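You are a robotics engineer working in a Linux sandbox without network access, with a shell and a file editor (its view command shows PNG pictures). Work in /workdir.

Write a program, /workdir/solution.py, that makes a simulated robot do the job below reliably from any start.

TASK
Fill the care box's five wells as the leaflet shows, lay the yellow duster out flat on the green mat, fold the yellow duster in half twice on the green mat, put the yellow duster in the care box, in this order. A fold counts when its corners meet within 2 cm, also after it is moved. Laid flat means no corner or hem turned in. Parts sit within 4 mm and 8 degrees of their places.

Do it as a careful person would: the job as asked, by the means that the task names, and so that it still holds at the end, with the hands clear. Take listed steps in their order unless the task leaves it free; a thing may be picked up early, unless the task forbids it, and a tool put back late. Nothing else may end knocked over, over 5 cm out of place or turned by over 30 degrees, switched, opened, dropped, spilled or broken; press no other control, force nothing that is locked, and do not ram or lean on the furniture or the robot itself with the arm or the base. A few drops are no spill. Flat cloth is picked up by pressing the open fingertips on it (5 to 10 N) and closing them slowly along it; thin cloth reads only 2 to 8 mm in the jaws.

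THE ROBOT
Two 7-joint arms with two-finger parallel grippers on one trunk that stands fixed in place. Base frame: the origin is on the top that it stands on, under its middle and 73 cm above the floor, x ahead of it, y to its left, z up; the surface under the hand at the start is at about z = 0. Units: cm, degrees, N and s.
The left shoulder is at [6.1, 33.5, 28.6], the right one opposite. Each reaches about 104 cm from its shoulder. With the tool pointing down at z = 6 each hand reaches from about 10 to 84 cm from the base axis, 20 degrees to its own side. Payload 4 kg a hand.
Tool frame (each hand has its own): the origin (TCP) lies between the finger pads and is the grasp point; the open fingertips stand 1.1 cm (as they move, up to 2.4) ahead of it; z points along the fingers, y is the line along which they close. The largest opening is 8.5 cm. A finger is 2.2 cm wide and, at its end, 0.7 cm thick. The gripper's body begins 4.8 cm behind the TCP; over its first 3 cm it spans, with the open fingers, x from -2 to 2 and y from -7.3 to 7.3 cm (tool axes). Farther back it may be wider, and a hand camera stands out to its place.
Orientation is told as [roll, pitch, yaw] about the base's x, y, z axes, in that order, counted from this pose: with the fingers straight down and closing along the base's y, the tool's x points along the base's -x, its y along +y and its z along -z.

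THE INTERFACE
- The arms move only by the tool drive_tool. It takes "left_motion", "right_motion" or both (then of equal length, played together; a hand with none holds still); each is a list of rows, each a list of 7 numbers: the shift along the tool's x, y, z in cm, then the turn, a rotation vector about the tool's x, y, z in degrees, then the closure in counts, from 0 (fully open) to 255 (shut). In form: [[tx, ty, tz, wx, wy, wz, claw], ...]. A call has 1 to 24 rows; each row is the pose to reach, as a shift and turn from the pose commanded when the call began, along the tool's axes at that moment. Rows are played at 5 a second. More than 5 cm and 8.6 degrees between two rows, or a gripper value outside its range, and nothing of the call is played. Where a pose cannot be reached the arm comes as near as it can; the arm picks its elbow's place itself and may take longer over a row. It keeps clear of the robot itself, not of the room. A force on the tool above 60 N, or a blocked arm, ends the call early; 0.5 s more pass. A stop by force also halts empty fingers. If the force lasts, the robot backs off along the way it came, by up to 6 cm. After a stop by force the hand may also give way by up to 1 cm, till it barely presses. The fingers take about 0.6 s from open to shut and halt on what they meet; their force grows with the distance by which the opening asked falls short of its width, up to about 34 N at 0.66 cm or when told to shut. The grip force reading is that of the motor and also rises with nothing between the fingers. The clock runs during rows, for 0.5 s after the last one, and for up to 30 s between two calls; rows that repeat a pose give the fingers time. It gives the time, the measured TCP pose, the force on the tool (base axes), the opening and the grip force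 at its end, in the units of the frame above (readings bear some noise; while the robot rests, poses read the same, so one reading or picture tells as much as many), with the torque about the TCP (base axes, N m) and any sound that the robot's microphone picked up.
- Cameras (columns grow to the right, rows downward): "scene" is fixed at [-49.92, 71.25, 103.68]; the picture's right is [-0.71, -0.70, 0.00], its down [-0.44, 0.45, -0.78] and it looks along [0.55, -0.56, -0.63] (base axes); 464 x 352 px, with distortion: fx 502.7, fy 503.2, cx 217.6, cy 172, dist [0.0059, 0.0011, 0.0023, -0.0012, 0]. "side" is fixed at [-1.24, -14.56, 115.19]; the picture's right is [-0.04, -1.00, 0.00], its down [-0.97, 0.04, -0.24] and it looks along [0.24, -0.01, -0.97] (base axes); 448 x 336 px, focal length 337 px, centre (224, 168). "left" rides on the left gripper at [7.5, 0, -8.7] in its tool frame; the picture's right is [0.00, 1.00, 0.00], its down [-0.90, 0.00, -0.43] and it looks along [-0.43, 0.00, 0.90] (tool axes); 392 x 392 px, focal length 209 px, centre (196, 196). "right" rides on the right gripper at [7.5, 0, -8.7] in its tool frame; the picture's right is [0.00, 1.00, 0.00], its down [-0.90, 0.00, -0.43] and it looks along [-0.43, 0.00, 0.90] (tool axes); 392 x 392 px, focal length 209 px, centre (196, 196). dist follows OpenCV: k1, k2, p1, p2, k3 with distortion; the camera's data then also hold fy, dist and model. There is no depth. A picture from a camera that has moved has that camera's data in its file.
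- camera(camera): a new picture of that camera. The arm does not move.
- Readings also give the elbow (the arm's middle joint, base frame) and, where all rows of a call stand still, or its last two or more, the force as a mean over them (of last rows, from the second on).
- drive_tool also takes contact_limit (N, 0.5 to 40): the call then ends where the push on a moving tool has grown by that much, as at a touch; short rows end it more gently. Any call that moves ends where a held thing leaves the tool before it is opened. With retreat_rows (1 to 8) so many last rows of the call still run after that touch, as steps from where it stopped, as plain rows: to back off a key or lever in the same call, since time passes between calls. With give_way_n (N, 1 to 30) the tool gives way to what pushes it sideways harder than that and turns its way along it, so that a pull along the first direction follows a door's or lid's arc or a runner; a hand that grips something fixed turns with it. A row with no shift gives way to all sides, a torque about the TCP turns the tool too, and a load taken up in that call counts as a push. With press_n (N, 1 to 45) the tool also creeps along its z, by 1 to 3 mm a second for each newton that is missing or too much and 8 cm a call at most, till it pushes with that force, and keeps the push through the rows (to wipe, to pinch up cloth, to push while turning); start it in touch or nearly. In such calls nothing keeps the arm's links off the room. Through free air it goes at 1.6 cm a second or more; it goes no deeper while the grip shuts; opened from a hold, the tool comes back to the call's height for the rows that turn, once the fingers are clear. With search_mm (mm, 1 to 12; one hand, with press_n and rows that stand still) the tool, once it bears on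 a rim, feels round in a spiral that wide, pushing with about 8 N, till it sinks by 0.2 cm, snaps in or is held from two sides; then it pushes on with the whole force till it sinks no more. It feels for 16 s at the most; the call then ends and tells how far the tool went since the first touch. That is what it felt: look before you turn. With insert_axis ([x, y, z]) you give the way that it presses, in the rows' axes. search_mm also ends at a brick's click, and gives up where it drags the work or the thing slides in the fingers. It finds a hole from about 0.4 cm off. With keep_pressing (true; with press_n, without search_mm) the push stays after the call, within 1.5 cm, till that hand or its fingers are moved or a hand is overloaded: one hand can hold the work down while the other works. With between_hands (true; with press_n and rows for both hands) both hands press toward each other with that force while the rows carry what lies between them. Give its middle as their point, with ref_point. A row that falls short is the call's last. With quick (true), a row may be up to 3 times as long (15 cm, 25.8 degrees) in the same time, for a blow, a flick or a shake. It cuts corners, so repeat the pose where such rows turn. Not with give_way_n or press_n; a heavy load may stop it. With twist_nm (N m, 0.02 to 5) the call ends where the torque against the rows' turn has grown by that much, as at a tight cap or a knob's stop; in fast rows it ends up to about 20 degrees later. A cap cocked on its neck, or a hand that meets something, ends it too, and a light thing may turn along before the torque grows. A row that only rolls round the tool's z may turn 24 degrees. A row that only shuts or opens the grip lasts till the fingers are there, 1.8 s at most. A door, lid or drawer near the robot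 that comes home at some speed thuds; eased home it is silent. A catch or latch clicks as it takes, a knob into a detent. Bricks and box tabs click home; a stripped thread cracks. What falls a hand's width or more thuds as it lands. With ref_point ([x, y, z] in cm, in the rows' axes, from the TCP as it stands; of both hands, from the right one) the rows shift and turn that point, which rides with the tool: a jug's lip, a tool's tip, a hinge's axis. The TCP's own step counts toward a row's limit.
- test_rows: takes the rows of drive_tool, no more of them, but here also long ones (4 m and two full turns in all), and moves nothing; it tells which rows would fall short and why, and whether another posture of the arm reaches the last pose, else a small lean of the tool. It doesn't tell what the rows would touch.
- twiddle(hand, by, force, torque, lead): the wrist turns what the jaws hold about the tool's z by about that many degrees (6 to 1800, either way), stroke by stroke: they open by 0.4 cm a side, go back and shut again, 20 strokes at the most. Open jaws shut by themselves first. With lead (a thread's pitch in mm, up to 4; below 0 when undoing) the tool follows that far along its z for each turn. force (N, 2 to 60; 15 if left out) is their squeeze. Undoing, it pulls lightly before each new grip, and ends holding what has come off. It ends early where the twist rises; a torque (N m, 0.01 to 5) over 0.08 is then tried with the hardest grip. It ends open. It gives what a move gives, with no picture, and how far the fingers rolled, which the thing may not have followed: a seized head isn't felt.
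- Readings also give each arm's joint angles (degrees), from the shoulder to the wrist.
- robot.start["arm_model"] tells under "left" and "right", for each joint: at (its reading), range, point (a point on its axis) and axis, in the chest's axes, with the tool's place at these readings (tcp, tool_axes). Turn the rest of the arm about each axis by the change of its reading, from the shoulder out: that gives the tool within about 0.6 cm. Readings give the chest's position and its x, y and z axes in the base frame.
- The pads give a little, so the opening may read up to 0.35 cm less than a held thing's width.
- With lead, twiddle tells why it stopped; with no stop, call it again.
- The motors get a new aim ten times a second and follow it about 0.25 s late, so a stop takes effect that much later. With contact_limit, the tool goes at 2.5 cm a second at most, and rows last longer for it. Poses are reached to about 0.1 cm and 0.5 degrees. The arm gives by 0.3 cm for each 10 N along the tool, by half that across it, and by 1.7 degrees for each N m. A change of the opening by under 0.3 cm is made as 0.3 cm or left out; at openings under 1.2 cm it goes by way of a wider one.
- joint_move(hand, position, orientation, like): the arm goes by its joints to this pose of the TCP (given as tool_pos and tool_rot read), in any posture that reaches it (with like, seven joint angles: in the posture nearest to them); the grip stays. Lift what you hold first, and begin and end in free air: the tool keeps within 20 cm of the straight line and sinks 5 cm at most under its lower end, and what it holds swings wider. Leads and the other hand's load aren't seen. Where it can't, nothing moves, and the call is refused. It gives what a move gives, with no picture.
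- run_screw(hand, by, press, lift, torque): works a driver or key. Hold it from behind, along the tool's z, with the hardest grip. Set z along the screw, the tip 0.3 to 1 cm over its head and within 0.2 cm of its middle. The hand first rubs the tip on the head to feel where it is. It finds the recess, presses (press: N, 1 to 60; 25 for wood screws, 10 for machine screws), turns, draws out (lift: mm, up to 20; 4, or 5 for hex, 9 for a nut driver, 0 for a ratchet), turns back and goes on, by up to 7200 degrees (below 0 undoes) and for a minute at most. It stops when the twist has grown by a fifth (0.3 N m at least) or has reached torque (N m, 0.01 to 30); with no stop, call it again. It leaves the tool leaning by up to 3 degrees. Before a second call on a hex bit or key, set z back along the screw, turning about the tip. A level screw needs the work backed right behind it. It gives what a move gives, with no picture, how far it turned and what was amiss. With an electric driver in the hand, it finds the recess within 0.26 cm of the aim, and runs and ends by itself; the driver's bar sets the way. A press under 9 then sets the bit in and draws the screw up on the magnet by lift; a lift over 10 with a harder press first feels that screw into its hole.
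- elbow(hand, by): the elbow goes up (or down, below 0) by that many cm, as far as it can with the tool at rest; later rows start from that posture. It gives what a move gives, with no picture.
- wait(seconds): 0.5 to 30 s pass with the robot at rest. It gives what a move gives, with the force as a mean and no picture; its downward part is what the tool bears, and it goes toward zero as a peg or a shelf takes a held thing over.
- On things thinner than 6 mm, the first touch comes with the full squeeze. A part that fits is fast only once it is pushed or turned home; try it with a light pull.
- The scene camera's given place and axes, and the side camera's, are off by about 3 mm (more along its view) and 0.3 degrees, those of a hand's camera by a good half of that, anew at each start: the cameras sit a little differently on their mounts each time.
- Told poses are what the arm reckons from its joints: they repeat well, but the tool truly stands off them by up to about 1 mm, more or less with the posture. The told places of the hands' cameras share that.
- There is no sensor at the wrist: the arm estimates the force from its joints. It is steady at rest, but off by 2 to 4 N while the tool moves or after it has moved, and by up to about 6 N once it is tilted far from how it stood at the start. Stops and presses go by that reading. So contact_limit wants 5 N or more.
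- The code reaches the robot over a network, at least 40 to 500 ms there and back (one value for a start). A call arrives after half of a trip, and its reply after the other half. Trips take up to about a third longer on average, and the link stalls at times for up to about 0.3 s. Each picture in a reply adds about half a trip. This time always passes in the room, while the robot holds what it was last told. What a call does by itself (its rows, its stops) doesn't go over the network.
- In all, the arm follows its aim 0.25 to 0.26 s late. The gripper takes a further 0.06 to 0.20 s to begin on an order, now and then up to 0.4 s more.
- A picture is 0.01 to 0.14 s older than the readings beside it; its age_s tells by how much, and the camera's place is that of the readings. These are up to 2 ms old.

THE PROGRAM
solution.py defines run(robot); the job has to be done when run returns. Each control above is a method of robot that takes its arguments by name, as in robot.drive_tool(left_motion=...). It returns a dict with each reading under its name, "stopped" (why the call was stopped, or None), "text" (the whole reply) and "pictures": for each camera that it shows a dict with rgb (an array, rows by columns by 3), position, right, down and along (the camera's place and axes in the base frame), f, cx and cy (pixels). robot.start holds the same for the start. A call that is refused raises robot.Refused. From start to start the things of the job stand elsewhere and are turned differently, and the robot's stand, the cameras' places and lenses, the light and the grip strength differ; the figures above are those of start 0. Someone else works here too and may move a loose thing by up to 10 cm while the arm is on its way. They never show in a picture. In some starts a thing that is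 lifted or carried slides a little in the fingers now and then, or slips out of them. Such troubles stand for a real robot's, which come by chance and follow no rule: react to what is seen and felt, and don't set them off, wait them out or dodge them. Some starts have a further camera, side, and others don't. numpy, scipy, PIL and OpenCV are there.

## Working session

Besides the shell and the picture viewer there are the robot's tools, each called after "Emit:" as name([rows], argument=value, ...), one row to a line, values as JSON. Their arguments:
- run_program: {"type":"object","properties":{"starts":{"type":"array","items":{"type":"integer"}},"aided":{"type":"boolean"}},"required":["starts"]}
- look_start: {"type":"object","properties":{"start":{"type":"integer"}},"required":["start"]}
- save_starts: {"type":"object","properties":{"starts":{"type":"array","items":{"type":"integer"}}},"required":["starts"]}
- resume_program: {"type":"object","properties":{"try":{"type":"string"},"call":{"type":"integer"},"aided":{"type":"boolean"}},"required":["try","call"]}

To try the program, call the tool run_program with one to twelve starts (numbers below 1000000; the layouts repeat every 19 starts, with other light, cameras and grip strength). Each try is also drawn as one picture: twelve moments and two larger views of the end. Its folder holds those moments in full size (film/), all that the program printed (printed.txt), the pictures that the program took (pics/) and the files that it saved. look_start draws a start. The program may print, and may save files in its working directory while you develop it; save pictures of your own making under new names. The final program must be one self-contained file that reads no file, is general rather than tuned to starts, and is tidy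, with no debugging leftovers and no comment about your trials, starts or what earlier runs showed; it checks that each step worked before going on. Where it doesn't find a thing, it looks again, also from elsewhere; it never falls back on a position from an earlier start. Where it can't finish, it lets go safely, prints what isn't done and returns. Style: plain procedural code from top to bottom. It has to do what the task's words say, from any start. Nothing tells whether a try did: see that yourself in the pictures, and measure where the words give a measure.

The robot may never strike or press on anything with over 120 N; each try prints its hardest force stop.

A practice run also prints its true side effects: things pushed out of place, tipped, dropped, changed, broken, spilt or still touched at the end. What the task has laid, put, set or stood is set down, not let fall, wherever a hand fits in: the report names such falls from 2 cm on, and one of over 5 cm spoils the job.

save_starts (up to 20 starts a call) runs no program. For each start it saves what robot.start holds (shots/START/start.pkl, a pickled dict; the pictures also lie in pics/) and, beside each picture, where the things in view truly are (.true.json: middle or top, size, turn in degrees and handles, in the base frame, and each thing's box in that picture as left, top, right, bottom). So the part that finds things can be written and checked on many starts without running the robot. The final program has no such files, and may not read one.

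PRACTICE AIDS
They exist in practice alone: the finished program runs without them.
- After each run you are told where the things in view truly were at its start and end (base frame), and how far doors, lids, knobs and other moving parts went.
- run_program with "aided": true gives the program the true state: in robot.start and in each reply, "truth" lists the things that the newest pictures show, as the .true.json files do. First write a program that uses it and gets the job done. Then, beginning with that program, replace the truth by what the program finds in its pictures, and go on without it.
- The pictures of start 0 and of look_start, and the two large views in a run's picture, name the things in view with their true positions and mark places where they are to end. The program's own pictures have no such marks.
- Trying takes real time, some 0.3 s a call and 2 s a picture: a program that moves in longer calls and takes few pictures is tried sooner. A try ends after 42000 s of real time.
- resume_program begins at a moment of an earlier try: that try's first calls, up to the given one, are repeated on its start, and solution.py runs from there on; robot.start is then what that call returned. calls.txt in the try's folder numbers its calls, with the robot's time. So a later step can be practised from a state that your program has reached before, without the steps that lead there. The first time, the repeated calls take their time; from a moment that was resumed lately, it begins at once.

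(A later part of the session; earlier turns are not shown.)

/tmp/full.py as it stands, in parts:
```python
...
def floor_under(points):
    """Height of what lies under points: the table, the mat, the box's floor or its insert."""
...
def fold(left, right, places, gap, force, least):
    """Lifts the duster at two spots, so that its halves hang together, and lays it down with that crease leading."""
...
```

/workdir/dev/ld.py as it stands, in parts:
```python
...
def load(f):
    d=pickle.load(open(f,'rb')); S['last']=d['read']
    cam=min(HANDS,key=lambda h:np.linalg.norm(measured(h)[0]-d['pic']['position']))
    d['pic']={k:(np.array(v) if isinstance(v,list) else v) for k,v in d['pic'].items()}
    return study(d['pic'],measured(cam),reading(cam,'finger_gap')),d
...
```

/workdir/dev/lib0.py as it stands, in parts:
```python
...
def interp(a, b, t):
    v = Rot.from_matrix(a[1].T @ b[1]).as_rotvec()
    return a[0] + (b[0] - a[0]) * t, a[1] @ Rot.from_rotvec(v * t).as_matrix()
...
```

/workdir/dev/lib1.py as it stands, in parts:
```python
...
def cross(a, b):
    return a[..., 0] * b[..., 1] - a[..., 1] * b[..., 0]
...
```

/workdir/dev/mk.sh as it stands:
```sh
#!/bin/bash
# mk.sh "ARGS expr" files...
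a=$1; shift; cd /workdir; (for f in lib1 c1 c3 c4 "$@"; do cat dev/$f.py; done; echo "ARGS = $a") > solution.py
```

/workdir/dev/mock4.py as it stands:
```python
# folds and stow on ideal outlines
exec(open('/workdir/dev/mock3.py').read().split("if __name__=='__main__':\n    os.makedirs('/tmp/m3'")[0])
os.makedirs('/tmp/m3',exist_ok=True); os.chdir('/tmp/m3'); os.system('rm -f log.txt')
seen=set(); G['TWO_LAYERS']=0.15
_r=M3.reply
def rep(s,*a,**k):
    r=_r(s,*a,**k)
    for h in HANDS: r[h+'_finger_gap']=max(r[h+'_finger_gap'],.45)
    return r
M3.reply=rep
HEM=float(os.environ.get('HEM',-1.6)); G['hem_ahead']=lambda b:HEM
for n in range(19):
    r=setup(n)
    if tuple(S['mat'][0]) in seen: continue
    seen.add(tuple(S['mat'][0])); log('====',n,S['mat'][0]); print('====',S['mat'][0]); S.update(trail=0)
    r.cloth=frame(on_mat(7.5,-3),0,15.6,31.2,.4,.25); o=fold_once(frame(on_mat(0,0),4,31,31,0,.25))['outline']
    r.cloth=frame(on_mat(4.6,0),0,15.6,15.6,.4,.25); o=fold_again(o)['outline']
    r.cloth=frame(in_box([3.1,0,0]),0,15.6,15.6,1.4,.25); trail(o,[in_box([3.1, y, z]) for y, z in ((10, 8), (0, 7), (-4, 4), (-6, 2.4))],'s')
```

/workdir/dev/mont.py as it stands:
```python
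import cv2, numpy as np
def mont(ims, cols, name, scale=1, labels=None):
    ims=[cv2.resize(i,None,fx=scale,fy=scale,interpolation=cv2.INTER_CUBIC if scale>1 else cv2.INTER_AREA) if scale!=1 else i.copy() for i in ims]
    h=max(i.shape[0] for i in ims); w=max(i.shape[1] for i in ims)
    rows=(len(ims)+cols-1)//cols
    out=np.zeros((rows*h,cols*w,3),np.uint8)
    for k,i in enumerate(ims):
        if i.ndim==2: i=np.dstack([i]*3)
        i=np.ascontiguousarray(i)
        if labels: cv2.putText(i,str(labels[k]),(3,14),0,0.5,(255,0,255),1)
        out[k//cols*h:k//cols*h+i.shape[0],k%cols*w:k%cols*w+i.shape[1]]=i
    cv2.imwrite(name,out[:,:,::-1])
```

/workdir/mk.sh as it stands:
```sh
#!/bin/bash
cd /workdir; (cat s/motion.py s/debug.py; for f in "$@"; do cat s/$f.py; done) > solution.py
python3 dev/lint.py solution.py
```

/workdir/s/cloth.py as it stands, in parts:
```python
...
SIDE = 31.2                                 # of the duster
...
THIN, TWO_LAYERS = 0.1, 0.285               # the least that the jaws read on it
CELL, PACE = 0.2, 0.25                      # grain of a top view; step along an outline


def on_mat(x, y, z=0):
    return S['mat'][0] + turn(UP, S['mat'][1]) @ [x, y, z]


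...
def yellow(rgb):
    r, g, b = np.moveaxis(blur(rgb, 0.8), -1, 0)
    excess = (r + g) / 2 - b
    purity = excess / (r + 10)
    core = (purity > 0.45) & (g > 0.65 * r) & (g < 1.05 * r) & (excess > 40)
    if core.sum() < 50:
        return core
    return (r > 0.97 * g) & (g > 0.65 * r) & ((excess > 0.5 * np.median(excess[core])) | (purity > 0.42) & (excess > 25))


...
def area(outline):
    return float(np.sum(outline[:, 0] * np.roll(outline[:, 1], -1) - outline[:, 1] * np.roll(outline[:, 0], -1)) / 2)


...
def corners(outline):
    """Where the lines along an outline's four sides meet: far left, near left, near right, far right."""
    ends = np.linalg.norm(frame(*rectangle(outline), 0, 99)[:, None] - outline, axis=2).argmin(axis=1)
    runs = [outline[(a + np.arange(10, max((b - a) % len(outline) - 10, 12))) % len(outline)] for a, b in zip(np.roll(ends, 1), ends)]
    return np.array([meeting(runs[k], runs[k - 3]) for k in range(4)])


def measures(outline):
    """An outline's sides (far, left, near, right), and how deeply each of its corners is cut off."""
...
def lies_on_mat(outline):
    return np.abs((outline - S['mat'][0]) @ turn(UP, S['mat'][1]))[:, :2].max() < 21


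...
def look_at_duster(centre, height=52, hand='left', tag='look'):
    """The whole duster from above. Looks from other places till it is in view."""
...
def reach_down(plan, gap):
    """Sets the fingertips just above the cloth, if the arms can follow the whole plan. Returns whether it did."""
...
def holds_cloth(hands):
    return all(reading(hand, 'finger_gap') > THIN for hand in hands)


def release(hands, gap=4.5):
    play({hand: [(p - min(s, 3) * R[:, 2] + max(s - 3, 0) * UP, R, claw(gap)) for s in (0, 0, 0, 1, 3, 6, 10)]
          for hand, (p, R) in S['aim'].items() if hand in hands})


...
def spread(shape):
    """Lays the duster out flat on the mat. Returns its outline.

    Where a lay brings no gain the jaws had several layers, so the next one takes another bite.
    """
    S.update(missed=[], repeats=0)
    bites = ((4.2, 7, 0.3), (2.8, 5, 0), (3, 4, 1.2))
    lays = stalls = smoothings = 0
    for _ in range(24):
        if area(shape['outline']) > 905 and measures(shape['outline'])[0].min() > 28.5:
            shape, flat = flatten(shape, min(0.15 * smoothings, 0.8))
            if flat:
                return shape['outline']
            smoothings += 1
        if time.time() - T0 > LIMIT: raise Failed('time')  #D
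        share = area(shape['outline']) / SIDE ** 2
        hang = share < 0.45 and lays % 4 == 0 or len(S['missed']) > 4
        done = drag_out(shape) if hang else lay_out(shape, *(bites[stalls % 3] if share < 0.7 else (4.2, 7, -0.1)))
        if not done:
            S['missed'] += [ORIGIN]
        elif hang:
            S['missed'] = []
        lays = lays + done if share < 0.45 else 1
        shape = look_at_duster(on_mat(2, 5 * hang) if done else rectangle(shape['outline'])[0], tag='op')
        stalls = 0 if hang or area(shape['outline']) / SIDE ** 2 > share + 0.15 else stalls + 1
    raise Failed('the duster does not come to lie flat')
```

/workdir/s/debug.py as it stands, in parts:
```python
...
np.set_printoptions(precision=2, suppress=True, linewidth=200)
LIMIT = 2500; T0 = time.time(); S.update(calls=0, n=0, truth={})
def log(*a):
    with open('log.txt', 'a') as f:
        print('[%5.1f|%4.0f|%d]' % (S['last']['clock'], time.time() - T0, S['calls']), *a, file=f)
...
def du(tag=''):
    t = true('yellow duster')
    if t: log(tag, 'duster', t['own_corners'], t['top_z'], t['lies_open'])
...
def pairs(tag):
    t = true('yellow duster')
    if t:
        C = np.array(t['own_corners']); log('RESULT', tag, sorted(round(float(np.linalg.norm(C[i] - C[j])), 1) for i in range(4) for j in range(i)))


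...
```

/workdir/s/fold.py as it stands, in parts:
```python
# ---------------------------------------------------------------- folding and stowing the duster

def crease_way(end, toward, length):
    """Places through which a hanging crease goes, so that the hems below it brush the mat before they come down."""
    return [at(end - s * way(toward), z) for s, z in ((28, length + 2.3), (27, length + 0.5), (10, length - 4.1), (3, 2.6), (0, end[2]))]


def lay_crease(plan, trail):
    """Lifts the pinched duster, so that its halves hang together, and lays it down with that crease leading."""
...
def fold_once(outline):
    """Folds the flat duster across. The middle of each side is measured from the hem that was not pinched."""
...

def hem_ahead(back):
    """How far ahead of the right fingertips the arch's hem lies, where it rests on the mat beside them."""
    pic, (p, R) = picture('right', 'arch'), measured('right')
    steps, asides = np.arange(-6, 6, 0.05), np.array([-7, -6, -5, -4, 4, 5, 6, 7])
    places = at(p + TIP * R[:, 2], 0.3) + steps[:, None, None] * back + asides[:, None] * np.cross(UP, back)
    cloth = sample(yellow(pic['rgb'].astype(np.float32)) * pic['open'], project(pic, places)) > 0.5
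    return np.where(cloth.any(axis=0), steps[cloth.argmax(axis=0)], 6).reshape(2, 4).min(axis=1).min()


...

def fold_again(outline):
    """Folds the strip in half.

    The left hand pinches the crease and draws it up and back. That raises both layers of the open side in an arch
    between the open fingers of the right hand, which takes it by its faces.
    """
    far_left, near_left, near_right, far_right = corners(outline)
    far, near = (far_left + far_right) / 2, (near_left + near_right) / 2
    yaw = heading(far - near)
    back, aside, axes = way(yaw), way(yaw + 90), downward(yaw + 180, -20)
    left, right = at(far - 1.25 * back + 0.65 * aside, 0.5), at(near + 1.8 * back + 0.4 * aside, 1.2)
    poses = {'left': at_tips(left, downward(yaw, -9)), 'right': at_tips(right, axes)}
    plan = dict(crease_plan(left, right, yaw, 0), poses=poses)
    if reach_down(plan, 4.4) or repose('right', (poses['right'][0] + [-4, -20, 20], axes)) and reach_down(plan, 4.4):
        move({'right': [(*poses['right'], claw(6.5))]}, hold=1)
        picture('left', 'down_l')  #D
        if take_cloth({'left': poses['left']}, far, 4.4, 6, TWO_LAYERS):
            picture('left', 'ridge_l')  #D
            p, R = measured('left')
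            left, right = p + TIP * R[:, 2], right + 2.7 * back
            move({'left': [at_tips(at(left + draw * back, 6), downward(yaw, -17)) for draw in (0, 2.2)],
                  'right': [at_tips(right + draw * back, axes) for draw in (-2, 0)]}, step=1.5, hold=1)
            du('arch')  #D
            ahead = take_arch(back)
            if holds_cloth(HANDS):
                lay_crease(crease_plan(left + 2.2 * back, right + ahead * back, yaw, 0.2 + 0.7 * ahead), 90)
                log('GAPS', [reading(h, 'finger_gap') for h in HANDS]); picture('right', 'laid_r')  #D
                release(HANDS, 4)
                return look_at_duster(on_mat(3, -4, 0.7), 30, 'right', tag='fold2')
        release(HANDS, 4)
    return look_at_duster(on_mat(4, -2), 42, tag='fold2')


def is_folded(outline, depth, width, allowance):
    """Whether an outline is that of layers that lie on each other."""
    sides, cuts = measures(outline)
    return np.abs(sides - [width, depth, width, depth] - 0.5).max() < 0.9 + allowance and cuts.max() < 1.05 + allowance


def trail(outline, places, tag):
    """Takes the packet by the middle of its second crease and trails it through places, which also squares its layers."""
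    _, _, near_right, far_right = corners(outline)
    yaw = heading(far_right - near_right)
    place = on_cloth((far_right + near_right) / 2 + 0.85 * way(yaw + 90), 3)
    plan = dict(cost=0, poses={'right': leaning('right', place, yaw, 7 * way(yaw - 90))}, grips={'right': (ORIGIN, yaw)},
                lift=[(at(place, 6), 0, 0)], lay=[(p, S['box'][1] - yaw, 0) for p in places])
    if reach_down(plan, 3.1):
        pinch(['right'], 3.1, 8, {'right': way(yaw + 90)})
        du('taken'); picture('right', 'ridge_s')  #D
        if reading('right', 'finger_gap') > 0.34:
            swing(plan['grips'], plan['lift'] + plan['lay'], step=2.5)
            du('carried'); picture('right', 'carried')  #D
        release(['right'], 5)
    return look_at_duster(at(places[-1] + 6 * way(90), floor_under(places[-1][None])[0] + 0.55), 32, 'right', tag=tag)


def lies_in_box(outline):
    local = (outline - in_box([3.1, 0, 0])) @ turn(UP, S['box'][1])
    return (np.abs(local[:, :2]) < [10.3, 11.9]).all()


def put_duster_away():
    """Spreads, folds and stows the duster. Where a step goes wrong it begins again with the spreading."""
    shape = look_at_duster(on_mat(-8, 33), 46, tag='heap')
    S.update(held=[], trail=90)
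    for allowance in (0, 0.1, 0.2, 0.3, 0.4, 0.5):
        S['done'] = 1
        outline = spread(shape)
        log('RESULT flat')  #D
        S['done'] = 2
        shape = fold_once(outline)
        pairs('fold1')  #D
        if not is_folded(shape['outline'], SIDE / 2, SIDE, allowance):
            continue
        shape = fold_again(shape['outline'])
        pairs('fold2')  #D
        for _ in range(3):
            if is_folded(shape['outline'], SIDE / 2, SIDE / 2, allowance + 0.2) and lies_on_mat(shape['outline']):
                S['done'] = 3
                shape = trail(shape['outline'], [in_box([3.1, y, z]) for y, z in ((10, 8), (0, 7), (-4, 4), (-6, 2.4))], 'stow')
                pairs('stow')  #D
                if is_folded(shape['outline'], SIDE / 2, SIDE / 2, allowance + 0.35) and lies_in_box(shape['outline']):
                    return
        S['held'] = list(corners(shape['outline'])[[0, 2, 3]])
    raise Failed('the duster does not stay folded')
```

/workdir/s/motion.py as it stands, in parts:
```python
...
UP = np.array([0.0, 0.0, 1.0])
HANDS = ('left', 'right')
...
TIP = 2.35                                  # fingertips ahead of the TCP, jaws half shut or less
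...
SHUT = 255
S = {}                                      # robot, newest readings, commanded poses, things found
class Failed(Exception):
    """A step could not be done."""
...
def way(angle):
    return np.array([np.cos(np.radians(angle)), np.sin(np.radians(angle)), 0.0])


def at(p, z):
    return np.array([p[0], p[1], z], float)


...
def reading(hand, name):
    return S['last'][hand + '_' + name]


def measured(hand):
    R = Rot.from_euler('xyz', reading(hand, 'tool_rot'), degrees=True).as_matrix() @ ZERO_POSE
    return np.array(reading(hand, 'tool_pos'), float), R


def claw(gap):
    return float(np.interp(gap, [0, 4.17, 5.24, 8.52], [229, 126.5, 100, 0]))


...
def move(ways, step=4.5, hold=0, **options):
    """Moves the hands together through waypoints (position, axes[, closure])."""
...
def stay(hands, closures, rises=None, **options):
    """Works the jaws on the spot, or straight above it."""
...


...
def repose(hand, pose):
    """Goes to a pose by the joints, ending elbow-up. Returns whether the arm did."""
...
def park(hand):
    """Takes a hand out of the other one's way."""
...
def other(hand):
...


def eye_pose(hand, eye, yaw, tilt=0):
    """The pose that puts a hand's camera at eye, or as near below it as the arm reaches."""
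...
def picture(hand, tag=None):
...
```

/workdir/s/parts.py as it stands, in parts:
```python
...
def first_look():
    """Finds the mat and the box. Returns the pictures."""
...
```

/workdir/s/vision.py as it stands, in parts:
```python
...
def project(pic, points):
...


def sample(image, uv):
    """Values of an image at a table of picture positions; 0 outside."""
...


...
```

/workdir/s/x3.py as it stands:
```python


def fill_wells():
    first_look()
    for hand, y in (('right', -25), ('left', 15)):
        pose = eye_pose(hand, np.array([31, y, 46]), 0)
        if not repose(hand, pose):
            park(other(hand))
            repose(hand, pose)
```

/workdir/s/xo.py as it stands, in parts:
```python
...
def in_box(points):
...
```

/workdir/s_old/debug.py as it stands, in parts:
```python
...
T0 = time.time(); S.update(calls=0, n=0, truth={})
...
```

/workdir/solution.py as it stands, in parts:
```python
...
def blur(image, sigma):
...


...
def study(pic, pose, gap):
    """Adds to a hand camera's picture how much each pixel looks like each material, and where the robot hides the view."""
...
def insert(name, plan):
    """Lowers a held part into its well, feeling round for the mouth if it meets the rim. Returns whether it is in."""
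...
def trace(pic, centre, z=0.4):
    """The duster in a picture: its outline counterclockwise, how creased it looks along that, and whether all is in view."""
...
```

```bash
cd /workdir && python3 - <<'E'
def sub(f,a,b):
    t=open(f).read(); assert t.count(a)==1,(f,a,t.count(a)); open(f,'w').write(t.replace(a,b))
def between(f,a,b,new):
    t=open(f).read(); i=t.index(a); j=t.index(b,i) if b else len(t); open(f,'w').write(t[:i]+new+t[j:])
c='s/cloth.py'; f='s/fold.py'
between(f,'def hem_ahead','def fold_again','''def cloth_around(back, steps, asides):
    """Whether the duster covers the places so far back and aside from the right fingertips."""
    pic, (p, R) = picture('right', 'arch'), measured('right')
    places = at(p + TIP * R[:, 2], 0.4) + steps[:, None, None] * back + asides[:, None] * np.cross(UP, back)
    return sample(yellow(pic['rgb'].astype(np.float32)) * pic['open'], project(pic, places)) > 0.5


def hem_ahead(back):
    """How far ahead of the right fingertips the arch's hem lies, where it rests on the mat beside them."""
    steps = np.arange(-6, 6, 0.05)
    return min(steps[cloth_around(back, steps, np.array([-7, -6, -5, -4, 4, 5, 6, 7])).any(axis=1)], default=6)


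def lopsided(back):
    """By how much the strip reaches farther to one side of the right hand than to the other."""
    asides = np.arange(-16, 16.01, 0.1)
    covered = asides[cloth_around(back, np.arange(-6, 4, 0.1), asides).sum(axis=0) > 2]
    return abs(min(covered, default=16) + max(covered, default=16))


def take_arch(back):
    """Shuts the right hand on both layers of the arch. Returns how far it had to advance for that.

    Where the arch's crown props the jaws, both hands raise it and the right one slides down its faces.
    """
    (p, R), ahead = S['aim']['right'], float(np.clip(hem_ahead(back) + 1.9, -1, 3.8))
    move({'right': [(p + ahead * back - z * UP, R) for z in (0, 0.5)]}, step=1.5, hold=1)
    stay(['right'], [claw(4), claw(2.5), claw(1.3), SHUT, SHUT])
    for _ in range(2):
        log('GAPS', [reading(h, 'finger_gap') for h in HANDS], 'ahead %.1f' % ahead)  #D
        if reading('right', 'finger_gap') > 0.72:
            picture('right', 'propped')  #D
            stay(HANDS, [SHUT] * 3, [0.6, 1.2, 1.2])
            stay(['right'], [claw(2.4)] * 4 + [claw(1.3), SHUT, SHUT], [0, 0, -0.6] + [-1.2] * 4)
    return ahead


''')
sub(f,'''    """Folds the strip in half.
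''','''    """Folds the strip in half. Returns how it lies then, and how unevenly it was held.
''')
sub(f,"far, 4.4, 6, TWO_LAYERS)","far, 4.4, 7, TWO_LAYERS)")
sub(f,'''            if holds_cloth(HANDS):
                lay_crease(''','''            if holds_cloth(HANDS):
                uneven = lopsided(back) + (reading('right', 'finger_gap') < TWO_LAYERS)
                log('UNEVEN %.1f' % uneven, [reading(h, 'finger_gap') for h in HANDS])  #D
                lay_crease(''')
sub(f,"30, 'right', tag='fold2')","30, 'right', tag='fold2'), uneven")
sub(f,"42, tag='fold2')","42, tag='fold2'), SIDE")
between(f,'def is_folded','def trail','''def misfit(outline, sides):
    """By how much an outline differs from that of layers which lie on each other, beyond what is usual."""
    found, cuts = measures(outline)
    return max(np.abs(found - sides).max() - 0.9, cuts.max() - 0.97)


''')
between(f,'def put_duster_away',None,'''def allowance():
    """The misfit to put up with. It grows as the time for beginning again runs out."""
    return np.interp(PATIENCE - S['last']['clock'], [200, 300, 900], [1, 0.25, 0])


def stow(shape):
    """Trails the folded duster into the box. Returns how it lies then."""
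    for _ in range(3):
        if lies_on_mat(shape['outline']) and misfit(shape['outline'], PACKET) < allowance() + 0.2:
            shape = trail(shape['outline'], [in_box([3.1, y, z]) for y, z in ((10, 8), (0, 7), (-4, 4), (-6, 2.4))], 'stow')
            pairs('stow')  #D
    return shape


def put_duster_away():
    """Spreads, folds and stows the duster. Where a step goes wrong it begins again with the spreading."""
    shape = look_at_duster(on_mat(-8, 33), 46, tag='heap')
    S.update(held=[], trail=90)
    while True:
        S['done'] = 1
        outline = spread(shape)
        log('RESULT flat')  #D
        S['done'] = 2
        shape = fold_once(outline)
        pairs('fold1'); log('MISFIT %.2f' % misfit(shape['outline'], STRIP))  #D
        if misfit(shape['outline'], STRIP) > allowance():
            continue
        shape, uneven = fold_again(shape['outline'])
        pairs('fold2'); log('MISFIT %.2f' % misfit(shape['outline'], PACKET))  #D
        if max(misfit(shape['outline'], PACKET), uneven - 1.05) < allowance():
            shape = stow(shape)
            log('MISFIT %.2f' % misfit(shape['outline'], PACKET))  #D
            if lies_in_box(shape['outline']) and misfit(shape['outline'], PACKET) < allowance() + 0.35:
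                if max(misfit(shape['outline'], PACKET) - 0.35, uneven - 1.05) > 0.3:
                    raise Failed('the duster is in the box, but its corners seem not to meet')
                return
        S['held'] = list(corners(shape['outline'])[[0, 2, 3]])
''')
sub(f,'''stowing the duster

''','''stowing the duster

STRIP, PACKET = (31.8, 15.8, 32.0, 15.7), (16.2, 16.15, 16.55, 15.55)       # sides after one fold and after two


''')
sub(c,'''CELL, PACE = 0.2, 0.25                      # grain of a top view; step along an outline
''','''CELL, PACE = 0.2, 0.25                      # grain of a top view; step along an outline
PATIENCE = 1200                             # seconds on the robot's clock, after which the spreading is given up
''')
sub(c,'''    lays = stalls = smoothings = 0
    for _ in range(24):
''','''    lays, smoothings, stalls = 0, 0, 2 * (0.45 < area(shape['outline']) / SIDE ** 2 < 0.6)
    while S['last']['clock'] < PATIENCE:
''')
sub(c,"if time.time() - T0 > LIMIT:","if AIDED() and time.time() - T0 > LIMIT:")
sub(c,"raise Failed('the duster does not come to lie flat')","raise Failed('the duster does not come to lie flat or does not stay folded')")
open('s/debug.py','a').write('''

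def AIDED():
    return 'truth' in S['robot'].start
''')
open('s/x3.py','w').write('''

fill_all_wells = fill_wells


def fill_wells():
    if not AIDED():
        return fill_all_wells()
    first_look()
    for hand, y in (('right', -25), ('left', 15)):
        pose = eye_pose(hand, np.array([31, y, 46]), 0)
        if not repose(hand, pose):
            park(other(hand))
            repose(hand, pose)
''')
E
./mk.sh vision places models parts cloth fold main; sed -i 's/o=fold_again(o)\[.outline.\]/o=fold_again(o)[0]["outline"]/' dev/mock4.py; time python3 dev/mock4.py 2>&1 | tail -15; grep -c . /tmp/m3/log.txt; grep "TEST\|SHORT\|UNEVEN\|====" /tmp/m3/log.txt | cut -c1-140 | head -40
```

```text
==== [39.5  8.5  0. ]
==== [39.5 13.5  0. ]
==== [39.5 23.5  0. ]
==== [39.5 33.5  0. ]
ROOM 0.8991578564287064 72.10000000000039
==== [34.5 28.5  0. ]
ROOM 0.35861995430236426 71.10000000000038
ROOM 0.8485922476324301 92.6000000000006
==== [34.5 18.5  0. ]
==== [39.5 18.5  0. ]
119
[ 18.5|   0|6] ==== 0 [39.5  8.5  0. ]
[ 86.6|   1|32] UNEVEN 5.2 [0.45, 0.45]
[ 18.5|   2|59] ==== 1 [39.5 13.5  0. ]
[ 86.6|   3|85] UNEVEN 5.2 [0.45, 0.45]
[ 18.7|   3|112] ==== 2 [39.5 23.5  0. ]
[ 86.8|   4|138] UNEVEN 5.2 [0.45, 0.45]
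[ 19.1|   5|171] ==== 4 [39.5 33.5  0. ]
[ 87.6|   6|197] UNEVEN 5.2 [0.45, 0.45]
[ 18.9|   7|248] ==== 9 [34.5 28.5  0. ]
[ 86.6|   8|274] UNEVEN 5.2 [0.45, 0.45]
[ 18.5|   9|319] ==== 13 [34.5 18.5  0. ]
[ 86.2|  10|345] UNEVEN 5.2 [0.45, 0.45]
[ 18.5|  12|390] ==== 17 [39.5 18.5  0. ]
[ 86.6|  12|416] UNEVEN 5.2 [0.45, 0.45]
real	0m13.692s
user	0m13.745s
sys	0m0.728s
```

```bash
cd /workdir && cat > dev/t70.py <<'E'
import sys,glob,pickle,numpy as np,cv2
sys.path.insert(0,'.'); sys.path.insert(0,'dev')
import solution as s
np.set_printoptions(precision=1,suppress=True,linewidth=220,sign=' ',floatmode='fixed')
for tag in ('fold1','fold2','stow'):
  rows=[]
  for f in sorted(f for p in sys.argv[1].split('+') for f in glob.glob('runs/%s*/p*_%s.pkl'%(p,tag))):
    d=pickle.load(open(f,'rb')); s.S['last']=d['read']; C=np.array([t for t in d['truth'] if t['name']=='yellow duster'][0]['own_corners'])
    D=sorted(np.linalg.norm(C[i]-C[j]) for i in range(4) for j in range(i)); e=D[1] if tag=='fold1' else D[-1]
    if e>7.5: continue
    hand=min(s.HANDS,key=lambda h:np.linalg.norm(s.measured(h)[0]-d['pic']['position']))
    sh=s.trace(s.study(d['pic'],s.measured(hand),8.5),s.at(C.mean(axis=0)+[7,-7*(tag!='fold1'),0],0),{'fold1':0.4,'fold2':0.7,'stow':1.35}[tag]); o=sh['outline']
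    rows.append((e,s.misfit(o,s.STRIP if tag=='fold1' else s.PACKET)))
  print(tag,' '.join('%.1f:%+.2f'%r for r in sorted(rows)))
E
python3 dev/t70.py 047+051+056+061+066
```

```text
fold1 0.4:-0.48 0.4:-0.40 0.4:-0.50 0.5:-0.59 0.5:-0.43 0.5:-0.40 0.5:-0.53 0.5:+0.01 0.6:-0.41 0.6:-0.27 0.6:-0.28 0.6:-0.44 0.6:-0.55 0.7:-0.48 0.7:-0.26 0.8:-0.35 0.8:-0.54 0.8:-0.43 0.8:-0.40 0.8:-0.52 0.8:+0.38 0.8:-0.52 0.9:-0.37 0.9:-0.53 0.9:-0.43 0.9:-0.30 0.9:-0.37 0.9:-0.31 0.9:-0.24 1.0:-0.50 1.0:-0.39 1.1:-0.19 1.1:-0.16 1.1:-0.37 1.1:-0.34 1.2:-0.39 1.2:-0.00 1.3:-0.15 1.3:-0.02 1.4:-0.30 1.4:-0.33 1.4:-0.33 1.4:-0.52 1.6:-0.27 1.7:-0.51 1.7:-0.11 1.7:-0.39 1.9:-0.23 1.9:-0.17 2.0:+0.33 2.1:-0.39 2.1:+0.00 2.1:-0.37 2.4:-0.02 2.7:-0.42 2.8:+0.12 3.9:+1.55 6.6:-0.41
fold2 1.0:-0.52 1.3:-0.10 1.3:-0.26 1.5:-0.37 1.6:-0.26 1.6:+0.05 1.6:+0.17 1.6:-0.49 1.7:-0.27 1.8:-0.26 2.0:-0.24 2.1:-0.36 2.3:+0.37 2.3:+0.44 2.8:+0.23 3.7:-0.41 3.8:+0.24 3.8:-0.01 3.8:+0.60 3.9:+0.53 4.0:+0.98 4.0:+1.02 4.1:+0.76 4.2:+1.80 5.0:+1.12 5.1:+1.35 6.2:+1.58 6.4:+0.90 6.4:+3.00 6.4:+0.41 7.0:+2.63 7.1:+2.01
stow 0.9:-0.26 1.0:-0.31 1.1:-0.46 1.2:+0.23 1.3:-0.40 1.4:+2.05 1.4:-0.29 1.6:+0.05 2.1:-0.41 2.3:-0.28 2.3:+0.07 2.3:+15.12 2.3:+0.21 3.2:+0.03 3.7:+1.10 3.8:+0.81 3.8:+14.53 4.0:+1.80 4.0:+260.18 4.3:+1.08
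```

```bash
cd /workdir && cat > dev/t71.py <<'E'
import sys,glob,pickle,numpy as np,cv2
sys.path.insert(0,'.'); sys.path.insert(0,'dev')
import solution as s
from mont import mont
np.set_printoptions(precision=1,suppress=True,linewidth=220,sign=' ',floatmode='fixed')
ims=[];lab=[]
for f in sorted(f for p in sys.argv[1].split('+') for f in glob.glob('runs/%s*/p*_stow.pkl'%p)):
    d=pickle.load(open(f,'rb')); s.S['last']=d['read']; C=np.array([t for t in d['truth'] if t['name']=='yellow duster'][0]['own_corners'])
    e=max(np.linalg.norm(a-b) for a in C for b in C)
    hand=min(s.HANDS,key=lambda h:np.linalg.norm(s.measured(h)[0]-d['pic']['position']))
    pic=s.study(d['pic'],s.measured(hand),8.5)
    sh=s.trace(pic,s.at(C.mean(axis=0)+[7,-7,0],0),1.35); o=sh['outline']; m=s.misfit(o,s.PACKET)
    if m>0:
        print(f,'%.1f %.2f'%(e,m),*s.measures(o),sh['whole'])
        im=d['pic']['rgb'].copy(); uv=s.project(pic,o+[0,0,1.35]).astype(int)
        for u,v in uv[::2]:
            if 0<=u<392 and 0<=v<392: im[v,u]=(255,0,255)
        ims.append(im[40:340,50:350]); lab.append('%s %.1f %.2f'%(f[5:17],e,m))
mont(ims,4,'v/a.png',1,labels=lab)
E
python3 dev/t71.py 047+051+056+061+066
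```

```text
runs/051_start101/p20_stow.pkl 3.2 0.03 [ 16.0  16.7  16.8  15.2] [ 0.9  1.0  0.3  0.3] True
runs/051_start102/p30_stow.pkl 3.7 1.10 [ 17.1  16.7  18.6  16.1] [ 0.4  0.4  0.4  0.2] True
runs/051_start103/p19_stow.pkl 1.4 2.05 [ 13.6  17.9  14.2  12.6] [ 0.4  2.9  0.2  0.3] True
runs/051_start104/p17_stow.pkl 2.3 15.12 [  0.2  16.4   7.5  15.9] [-0.1  0.1  0.5  0.7] False
runs/051_start104/p18_stow.pkl 2.3 0.07 [ 15.4  15.4  17.3  15.6] [ 0.2  1.0  0.4  0.4] True
runs/051_start104/p34_stow.pkl 1.6 0.05 [ 15.3  16.3  16.8  15.4] [ 0.3  0.7  0.4  0.3] True
runs/051_start96/p17_stow.pkl 3.8 14.53 [  0.8  16.4   9.7  14.5] [ 0.6 -0.1  1.4  0.6] False
runs/051_start96/p18_stow.pkl 3.8 0.81 [ 14.5  16.7  17.8  14.3] [ 0.3  1.4  0.6  0.3] True
runs/051_start97/p44_stow.pkl 4.0 260.18 [   5.7   18.7  267.2  276.6] [  0.2  -0.1 243.8   5.1] False
runs/051_start97/p45_stow.pkl 4.0 1.80 [ 18.0  17.1  15.5  13.2] [ 0.8  2.2 -0.1  2.8] True
runs/051_start99/p16_stow.pkl 4.3 1.08 [ 15.9  15.9  14.9  14.5] [ 0.7  1.5  0.4  2.0] True
runs/056_start108/p21_stow.pkl 2.3 0.21 [ 15.8  17.1  16.3  15.2] [ 1.2  0.3  0.6  0.1] True
runs/056_start113/p20_stow.pkl 1.2 0.23 [ 16.7  17.3  16.2  15.4] [ 1.0  0.8  0.3  0.3] True
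```

View /workdir/v/a.png

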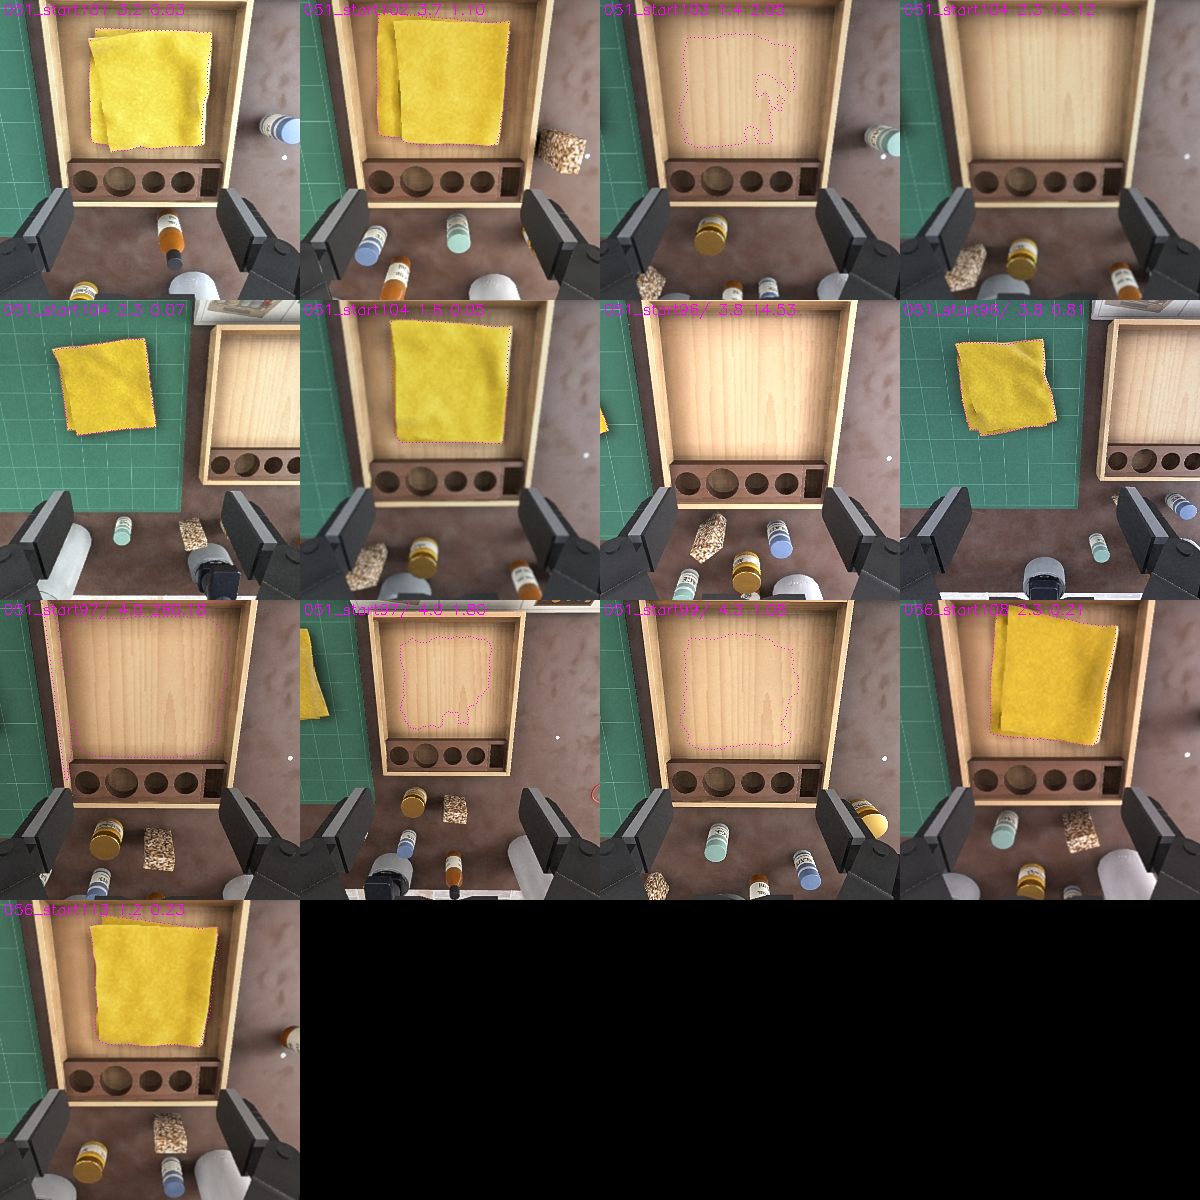

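```bash
cd /workdir && cat > dev/t72.py <<'E'
import sys,glob,pickle,numpy as np,cv2,json
sys.path.insert(0,'.'); sys.path.insert(0,'dev')
import solution as s
np.set_printoptions(precision=2,suppress=True,linewidth=220,sign=' ',floatmode='fixed')
D=[];W=[]
def col(pic,P):
    uv=s.project(pic,P); ok=s.sample(pic['open'],uv)>0.9
    if ok.sum()<10: return None
    c=s.sample(s.blur(pic['rgb'].astype(np.float32),0.8),uv).reshape(-1,3)[ok.ravel()]; r,g,b=c.T
    return np.array([*np.percentile(((r+g)/2-b)/(r+10),[3,50,97]),*np.percentile(g/r,[3,50,97]),*np.percentile((g-b)/(r-b+1e-3),[3,50,97])])
for f in sorted(f for p in '045 046 047 051 056 066'.split() for t in ('fold1','fold2','stow') for f in glob.glob('runs/%s*/p*_%s.pkl'%(p,t))):
    d=pickle.load(open(f,'rb')); s.S['last']=d['read']
    T={t['name']:t for t in d['truth']}
    hand=min(s.HANDS,key=lambda h:np.linalg.norm(s.measured(h)[0]-d['pic']['position']))
    pic=s.study(d['pic'],s.measured(hand),8.5)
    C=np.array(T['yellow duster']['own_corners']); box=[t for n,t in T.items() if n=='care box']
    g=np.stack(np.meshgrid(np.arange(-1,1.01,.1),np.arange(-1,1.01,.1),[0],indexing='ij'),-1)[:,:,0]
    if 'fold1' in f:
        if sorted(np.linalg.norm(C[i]-C[j]) for i in range(4) for j in range(i))[1]>3: continue
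        c=col(pic,C.mean(axis=0)+[7.5,0,0]+g*[5,11,0])
    elif max(np.linalg.norm(a-b) for a in C for b in C)<5: c=col(pic,C.mean(axis=0)+[7.5,-7.5,0]+g*4.5)
    else: c=None
    if c is not None: D.append(c)
    if box:
        b=np.array(box[0].get('centre',box[0].get('top')))
        if np.linalg.norm(C.mean(axis=0)[:2]-b[:2])>24:
            c=col(pic,s.at(b+[3.1,0,0],0.8)+g*[9,10,0])
            if c is not None: W.append(c)
for n,A in (('duster',D),('wood',W)):
    A=np.array(A); print(n,len(A)); print(np.percentile(A,[0,5,50,95,100],axis=0))
E
python3 dev/t72.py; grep -n "yellow(" s/*.py | grep -v "^s/x"
```

```text
duster 170
[[ 0.36  0.53  0.59  0.77  0.78  0.79  0.71  0.72  0.73]
 [ 0.55  0.59  0.62  0.80  0.81  0.81  0.73  0.74  0.75]
 [ 0.62  0.63  0.64  0.83  0.84  0.85  0.77  0.78  0.80]
 [ 0.63  0.64  0.65  0.87  0.88  0.90  0.82  0.83  0.85]
 [ 0.65  0.66  0.67  0.93  0.97  1.00  0.89  0.95  0.99]]
wood 156
[[ 0.06  0.10  0.16  0.76  0.81  0.83  0.32  0.37  0.43]
 [ 0.07  0.15  0.17  0.77  0.82  0.85  0.38  0.45  0.50]
 [ 0.16  0.20  0.22  0.82  0.87  0.92  0.44  0.52  0.64]
 [ 0.22  0.24  0.30  0.86  0.96  1.00  0.50  0.78  1.01]
 [ 0.26  0.28  0.32  0.88  1.00  1.00  0.53  0.98  1.02]]
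s/cloth.py:18:def yellow(rgb):
s/cloth.py:34:    mask = cv2.morphologyEx((yellow(rgb) & shown).astype(np.uint8), cv2.MORPH_CLOSE, np.ones((3, 3)))
s/fold.py:50:    return sample(yellow(pic['rgb'].astype(np.float32)) * pic['open'], project(pic, places)) > 0.5
```

```bash
cd /workdir && python3 - <<'E'
def sub(f,a,b):
    t=open(f).read(); assert t.count(a)==1,(f,a,t.count(a)); open(f,'w').write(t.replace(a,b))
c='s/cloth.py'; f='s/fold.py'
sub(c,'''    return (r > 0.97 * g) & (g > 0.65 * r) & ((excess > 0.5 * np.median(excess[core])) | (purity > 0.42) & (excess > 25))
''','''    strong = (purity > 0.35) & (excess > 0.5 * np.median(excess[core]))
    return (r > 0.97 * g) & (g > 0.65 * r) & (strong | (purity > 0.42) & (excess > 25))
''')
sub(f,'''    if reach_down(plan, 3.1):
''','''    if reach_down(plan, 3.1):
''')
sub(f,'''            du('carried'); picture('right', 'carried')  #D
        release(['right'], 5)
    return look_at_duster(at(places[-1] + 6 * way(90), floor_under(places[-1][None])[0] + 0.55), 32, 'right', tag=tag)
''','''            du('carried'); picture('right', 'carried')  #D
            place = places[-1]
        release(['right'], 5)
    return look_at_duster(at(place + 6 * way(90), floor_under(place[None])[0] + 0.55), 32, 'right', tag=tag)
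''')
sub('s/debug.py','LIMIT = 2500','LIMIT = 2600')
E
./mk.sh vision places models parts cloth fold main; python3 dev/t70.py 047+051+056+061+066 | tail -2; python3 dev/mock4.py 2>&1 | tail -3; timeout 300 python3 dev/mock3.py 2>&1 | tail -5; ./mk.sh vision places models parts cloth fold main x3; mkdir -p bak/s_067 && cp s/*.py bak/s_067/
```

```text
fold1 0.4:-0.48 0.4:-0.40 0.4:-0.50 0.5:-0.59 0.5:-0.43 0.5:-0.40 0.5:-0.53 0.5:+0.01 0.6:-0.41 0.6:-0.27 0.6:-0.28 0.6:-0.44 0.6:-0.55 0.7:-0.48 0.7:-0.26 0.8:-0.35 0.8:-0.54 0.8:-0.43 0.8:-0.40 0.8:-0.52 0.8:+0.39 0.8:-0.52 0.9:-0.37 0.9:-0.53 0.9:-0.43 0.9:-0.30 0.9:-0.37 0.9:-0.31 0.9:-0.24 1.0:-0.50 1.0:-0.39 1.1:-0.19 1.1:-0.16 1.1:-0.37 1.1:-0.34 1.2:-0.39 1.2:-0.00 1.3:-0.15 1.3:-0.02 1.4:-0.30 1.4:-0.33 1.4:-0.33 1.4:-0.52 1.6:-0.27 1.7:-0.51 1.7:-0.11 1.7:-0.39 1.9:-0.23 1.9:-0.17 2.0:+0.33 2.1:-0.39 2.1:+0.00 2.1:-0.37 2.4:-0.02 2.7:-0.42 2.8:+0.12 3.9:+1.55 6.6:-0.41
fold2 1.0:-0.52 1.3:-0.10 1.3:-0.26 1.5:-0.37 1.6:-0.26 1.6:+0.05 1.6:+0.17 1.6:-0.49 1.7:-0.27 1.8:-0.26 2.0:-0.24 2.1:-0.36 2.3:+0.37 2.3:+0.44 2.8:+0.24 3.7:-0.41 3.8:+0.24 3.8:-0.01 3.8:+0.63 3.9:+0.53 4.0:+0.98 4.0:+1.02 4.1:+0.76 4.2:+1.80 5.0:+1.05 5.1:+1.37 6.2:+1.58 6.4:+0.90 6.4:+3.10 6.4:+0.41 7.0:+2.56 7.1:+1.98
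ROOM 0.8485922476324301 92.6000000000006
==== [34.5 18.5  0. ]
==== [39.5 18.5  0. ]
Traceback (most recent call last):
  File "/workdir/dev/mock3.py", line 28, in <module>
    for d in sorted(glob.glob('/workdir/runs/'+sys.argv[1]),key=lambda d:int(d.split('start')[1])):
                                               ~~~~~~~~^^^
IndexError: list index out of range
Traceback (most recent call last):
  File "/workdir/dev/t70.py", line 12, in <module>
    sh=s.trace(s.study(d['pic'],s.measured(hand),8.5),s.at(C.mean(axis=0)+[7,-7*(tag!='fold1'),0],0),{'fold1':0.4,'fold2':0.7,'stow':1.35}[tag]); o=sh['outline']
                                                                                                                                                    ~~^^^^^^^^^^^
TypeError: 'NoneType' object is not subscriptable
```

```bash
cd /workdir && ./mk.sh vision places models parts cloth fold main; sed -n 25,60p dev/mock3.py; timeout 100 python3 dev/mock3.py '066_start11[45]' 2>&1 | tail -8 | cut -c1-200;  ./mk.sh vision places models parts cloth fold main x3
```

```text
    return trace(prep(D),t[0]['centre'] if t else S['mat'][0])
if __name__=='__main__':
    os.makedirs('/tmp/m3',exist_ok=True); os.chdir('/tmp/m3'); os.system('rm -f log.txt')
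    for d in sorted(glob.glob('/workdir/runs/'+sys.argv[1]),key=lambda d:int(d.split('start')[1])):
        n=int(d.split('start')[1])
        for f in sorted(glob.glob(d+'/p[0-9]*.pkl')):
            tag=f.split('_')[-1][:-4]
            if tag not in sys.argv[2].split(','): continue
            r=setup(n); sh=shape_of(f); t0=time.time(); t=r.t; log('====',n,tag)
            S.update(held=[] if tag=='heap' else [on_mat(2,-14)] if tag=='op0' else [on_mat(-14,-11),on_mat(-14,12)],trail=90 if tag=='op0' else 0,repeats=int(tag not in('heap','op0')),missed=[],aligned=True,vary=lambda:[(.3,25,0,False),(.3,25,1,True)][n%2])
            ok=drag_out(sh) if tag=='heap' else smooth_corners(sh['outline']) if tag=='op8' else lay_out(sh,4.2,7,.3)
            print(n,tag,ok,'%.1f/%.0f'%(time.time()-t0,r.t-t),end=' | ')
Traceback (most recent call last):
  File "/workdir/dev/mock3.py", line 32, in <module>
    if tag not in sys.argv[2].split(','): continue
                  ~~~~~~~~^^^
IndexError: list index out of range
```

```bash
cd /workdir && ./mk.sh vision places models parts cloth fold main; timeout 100 python3 dev/mock3.py '066_start115' heap,op 2>&1 | tail -8 | cut -c1-300;  ./mk.sh vision places models parts cloth fold main x3
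```

```text
115 heap True 0.6/25 | 115 op True 1.2/41 | 115 op True 0.9/43 | 115 op True 1.5/44 | 
```

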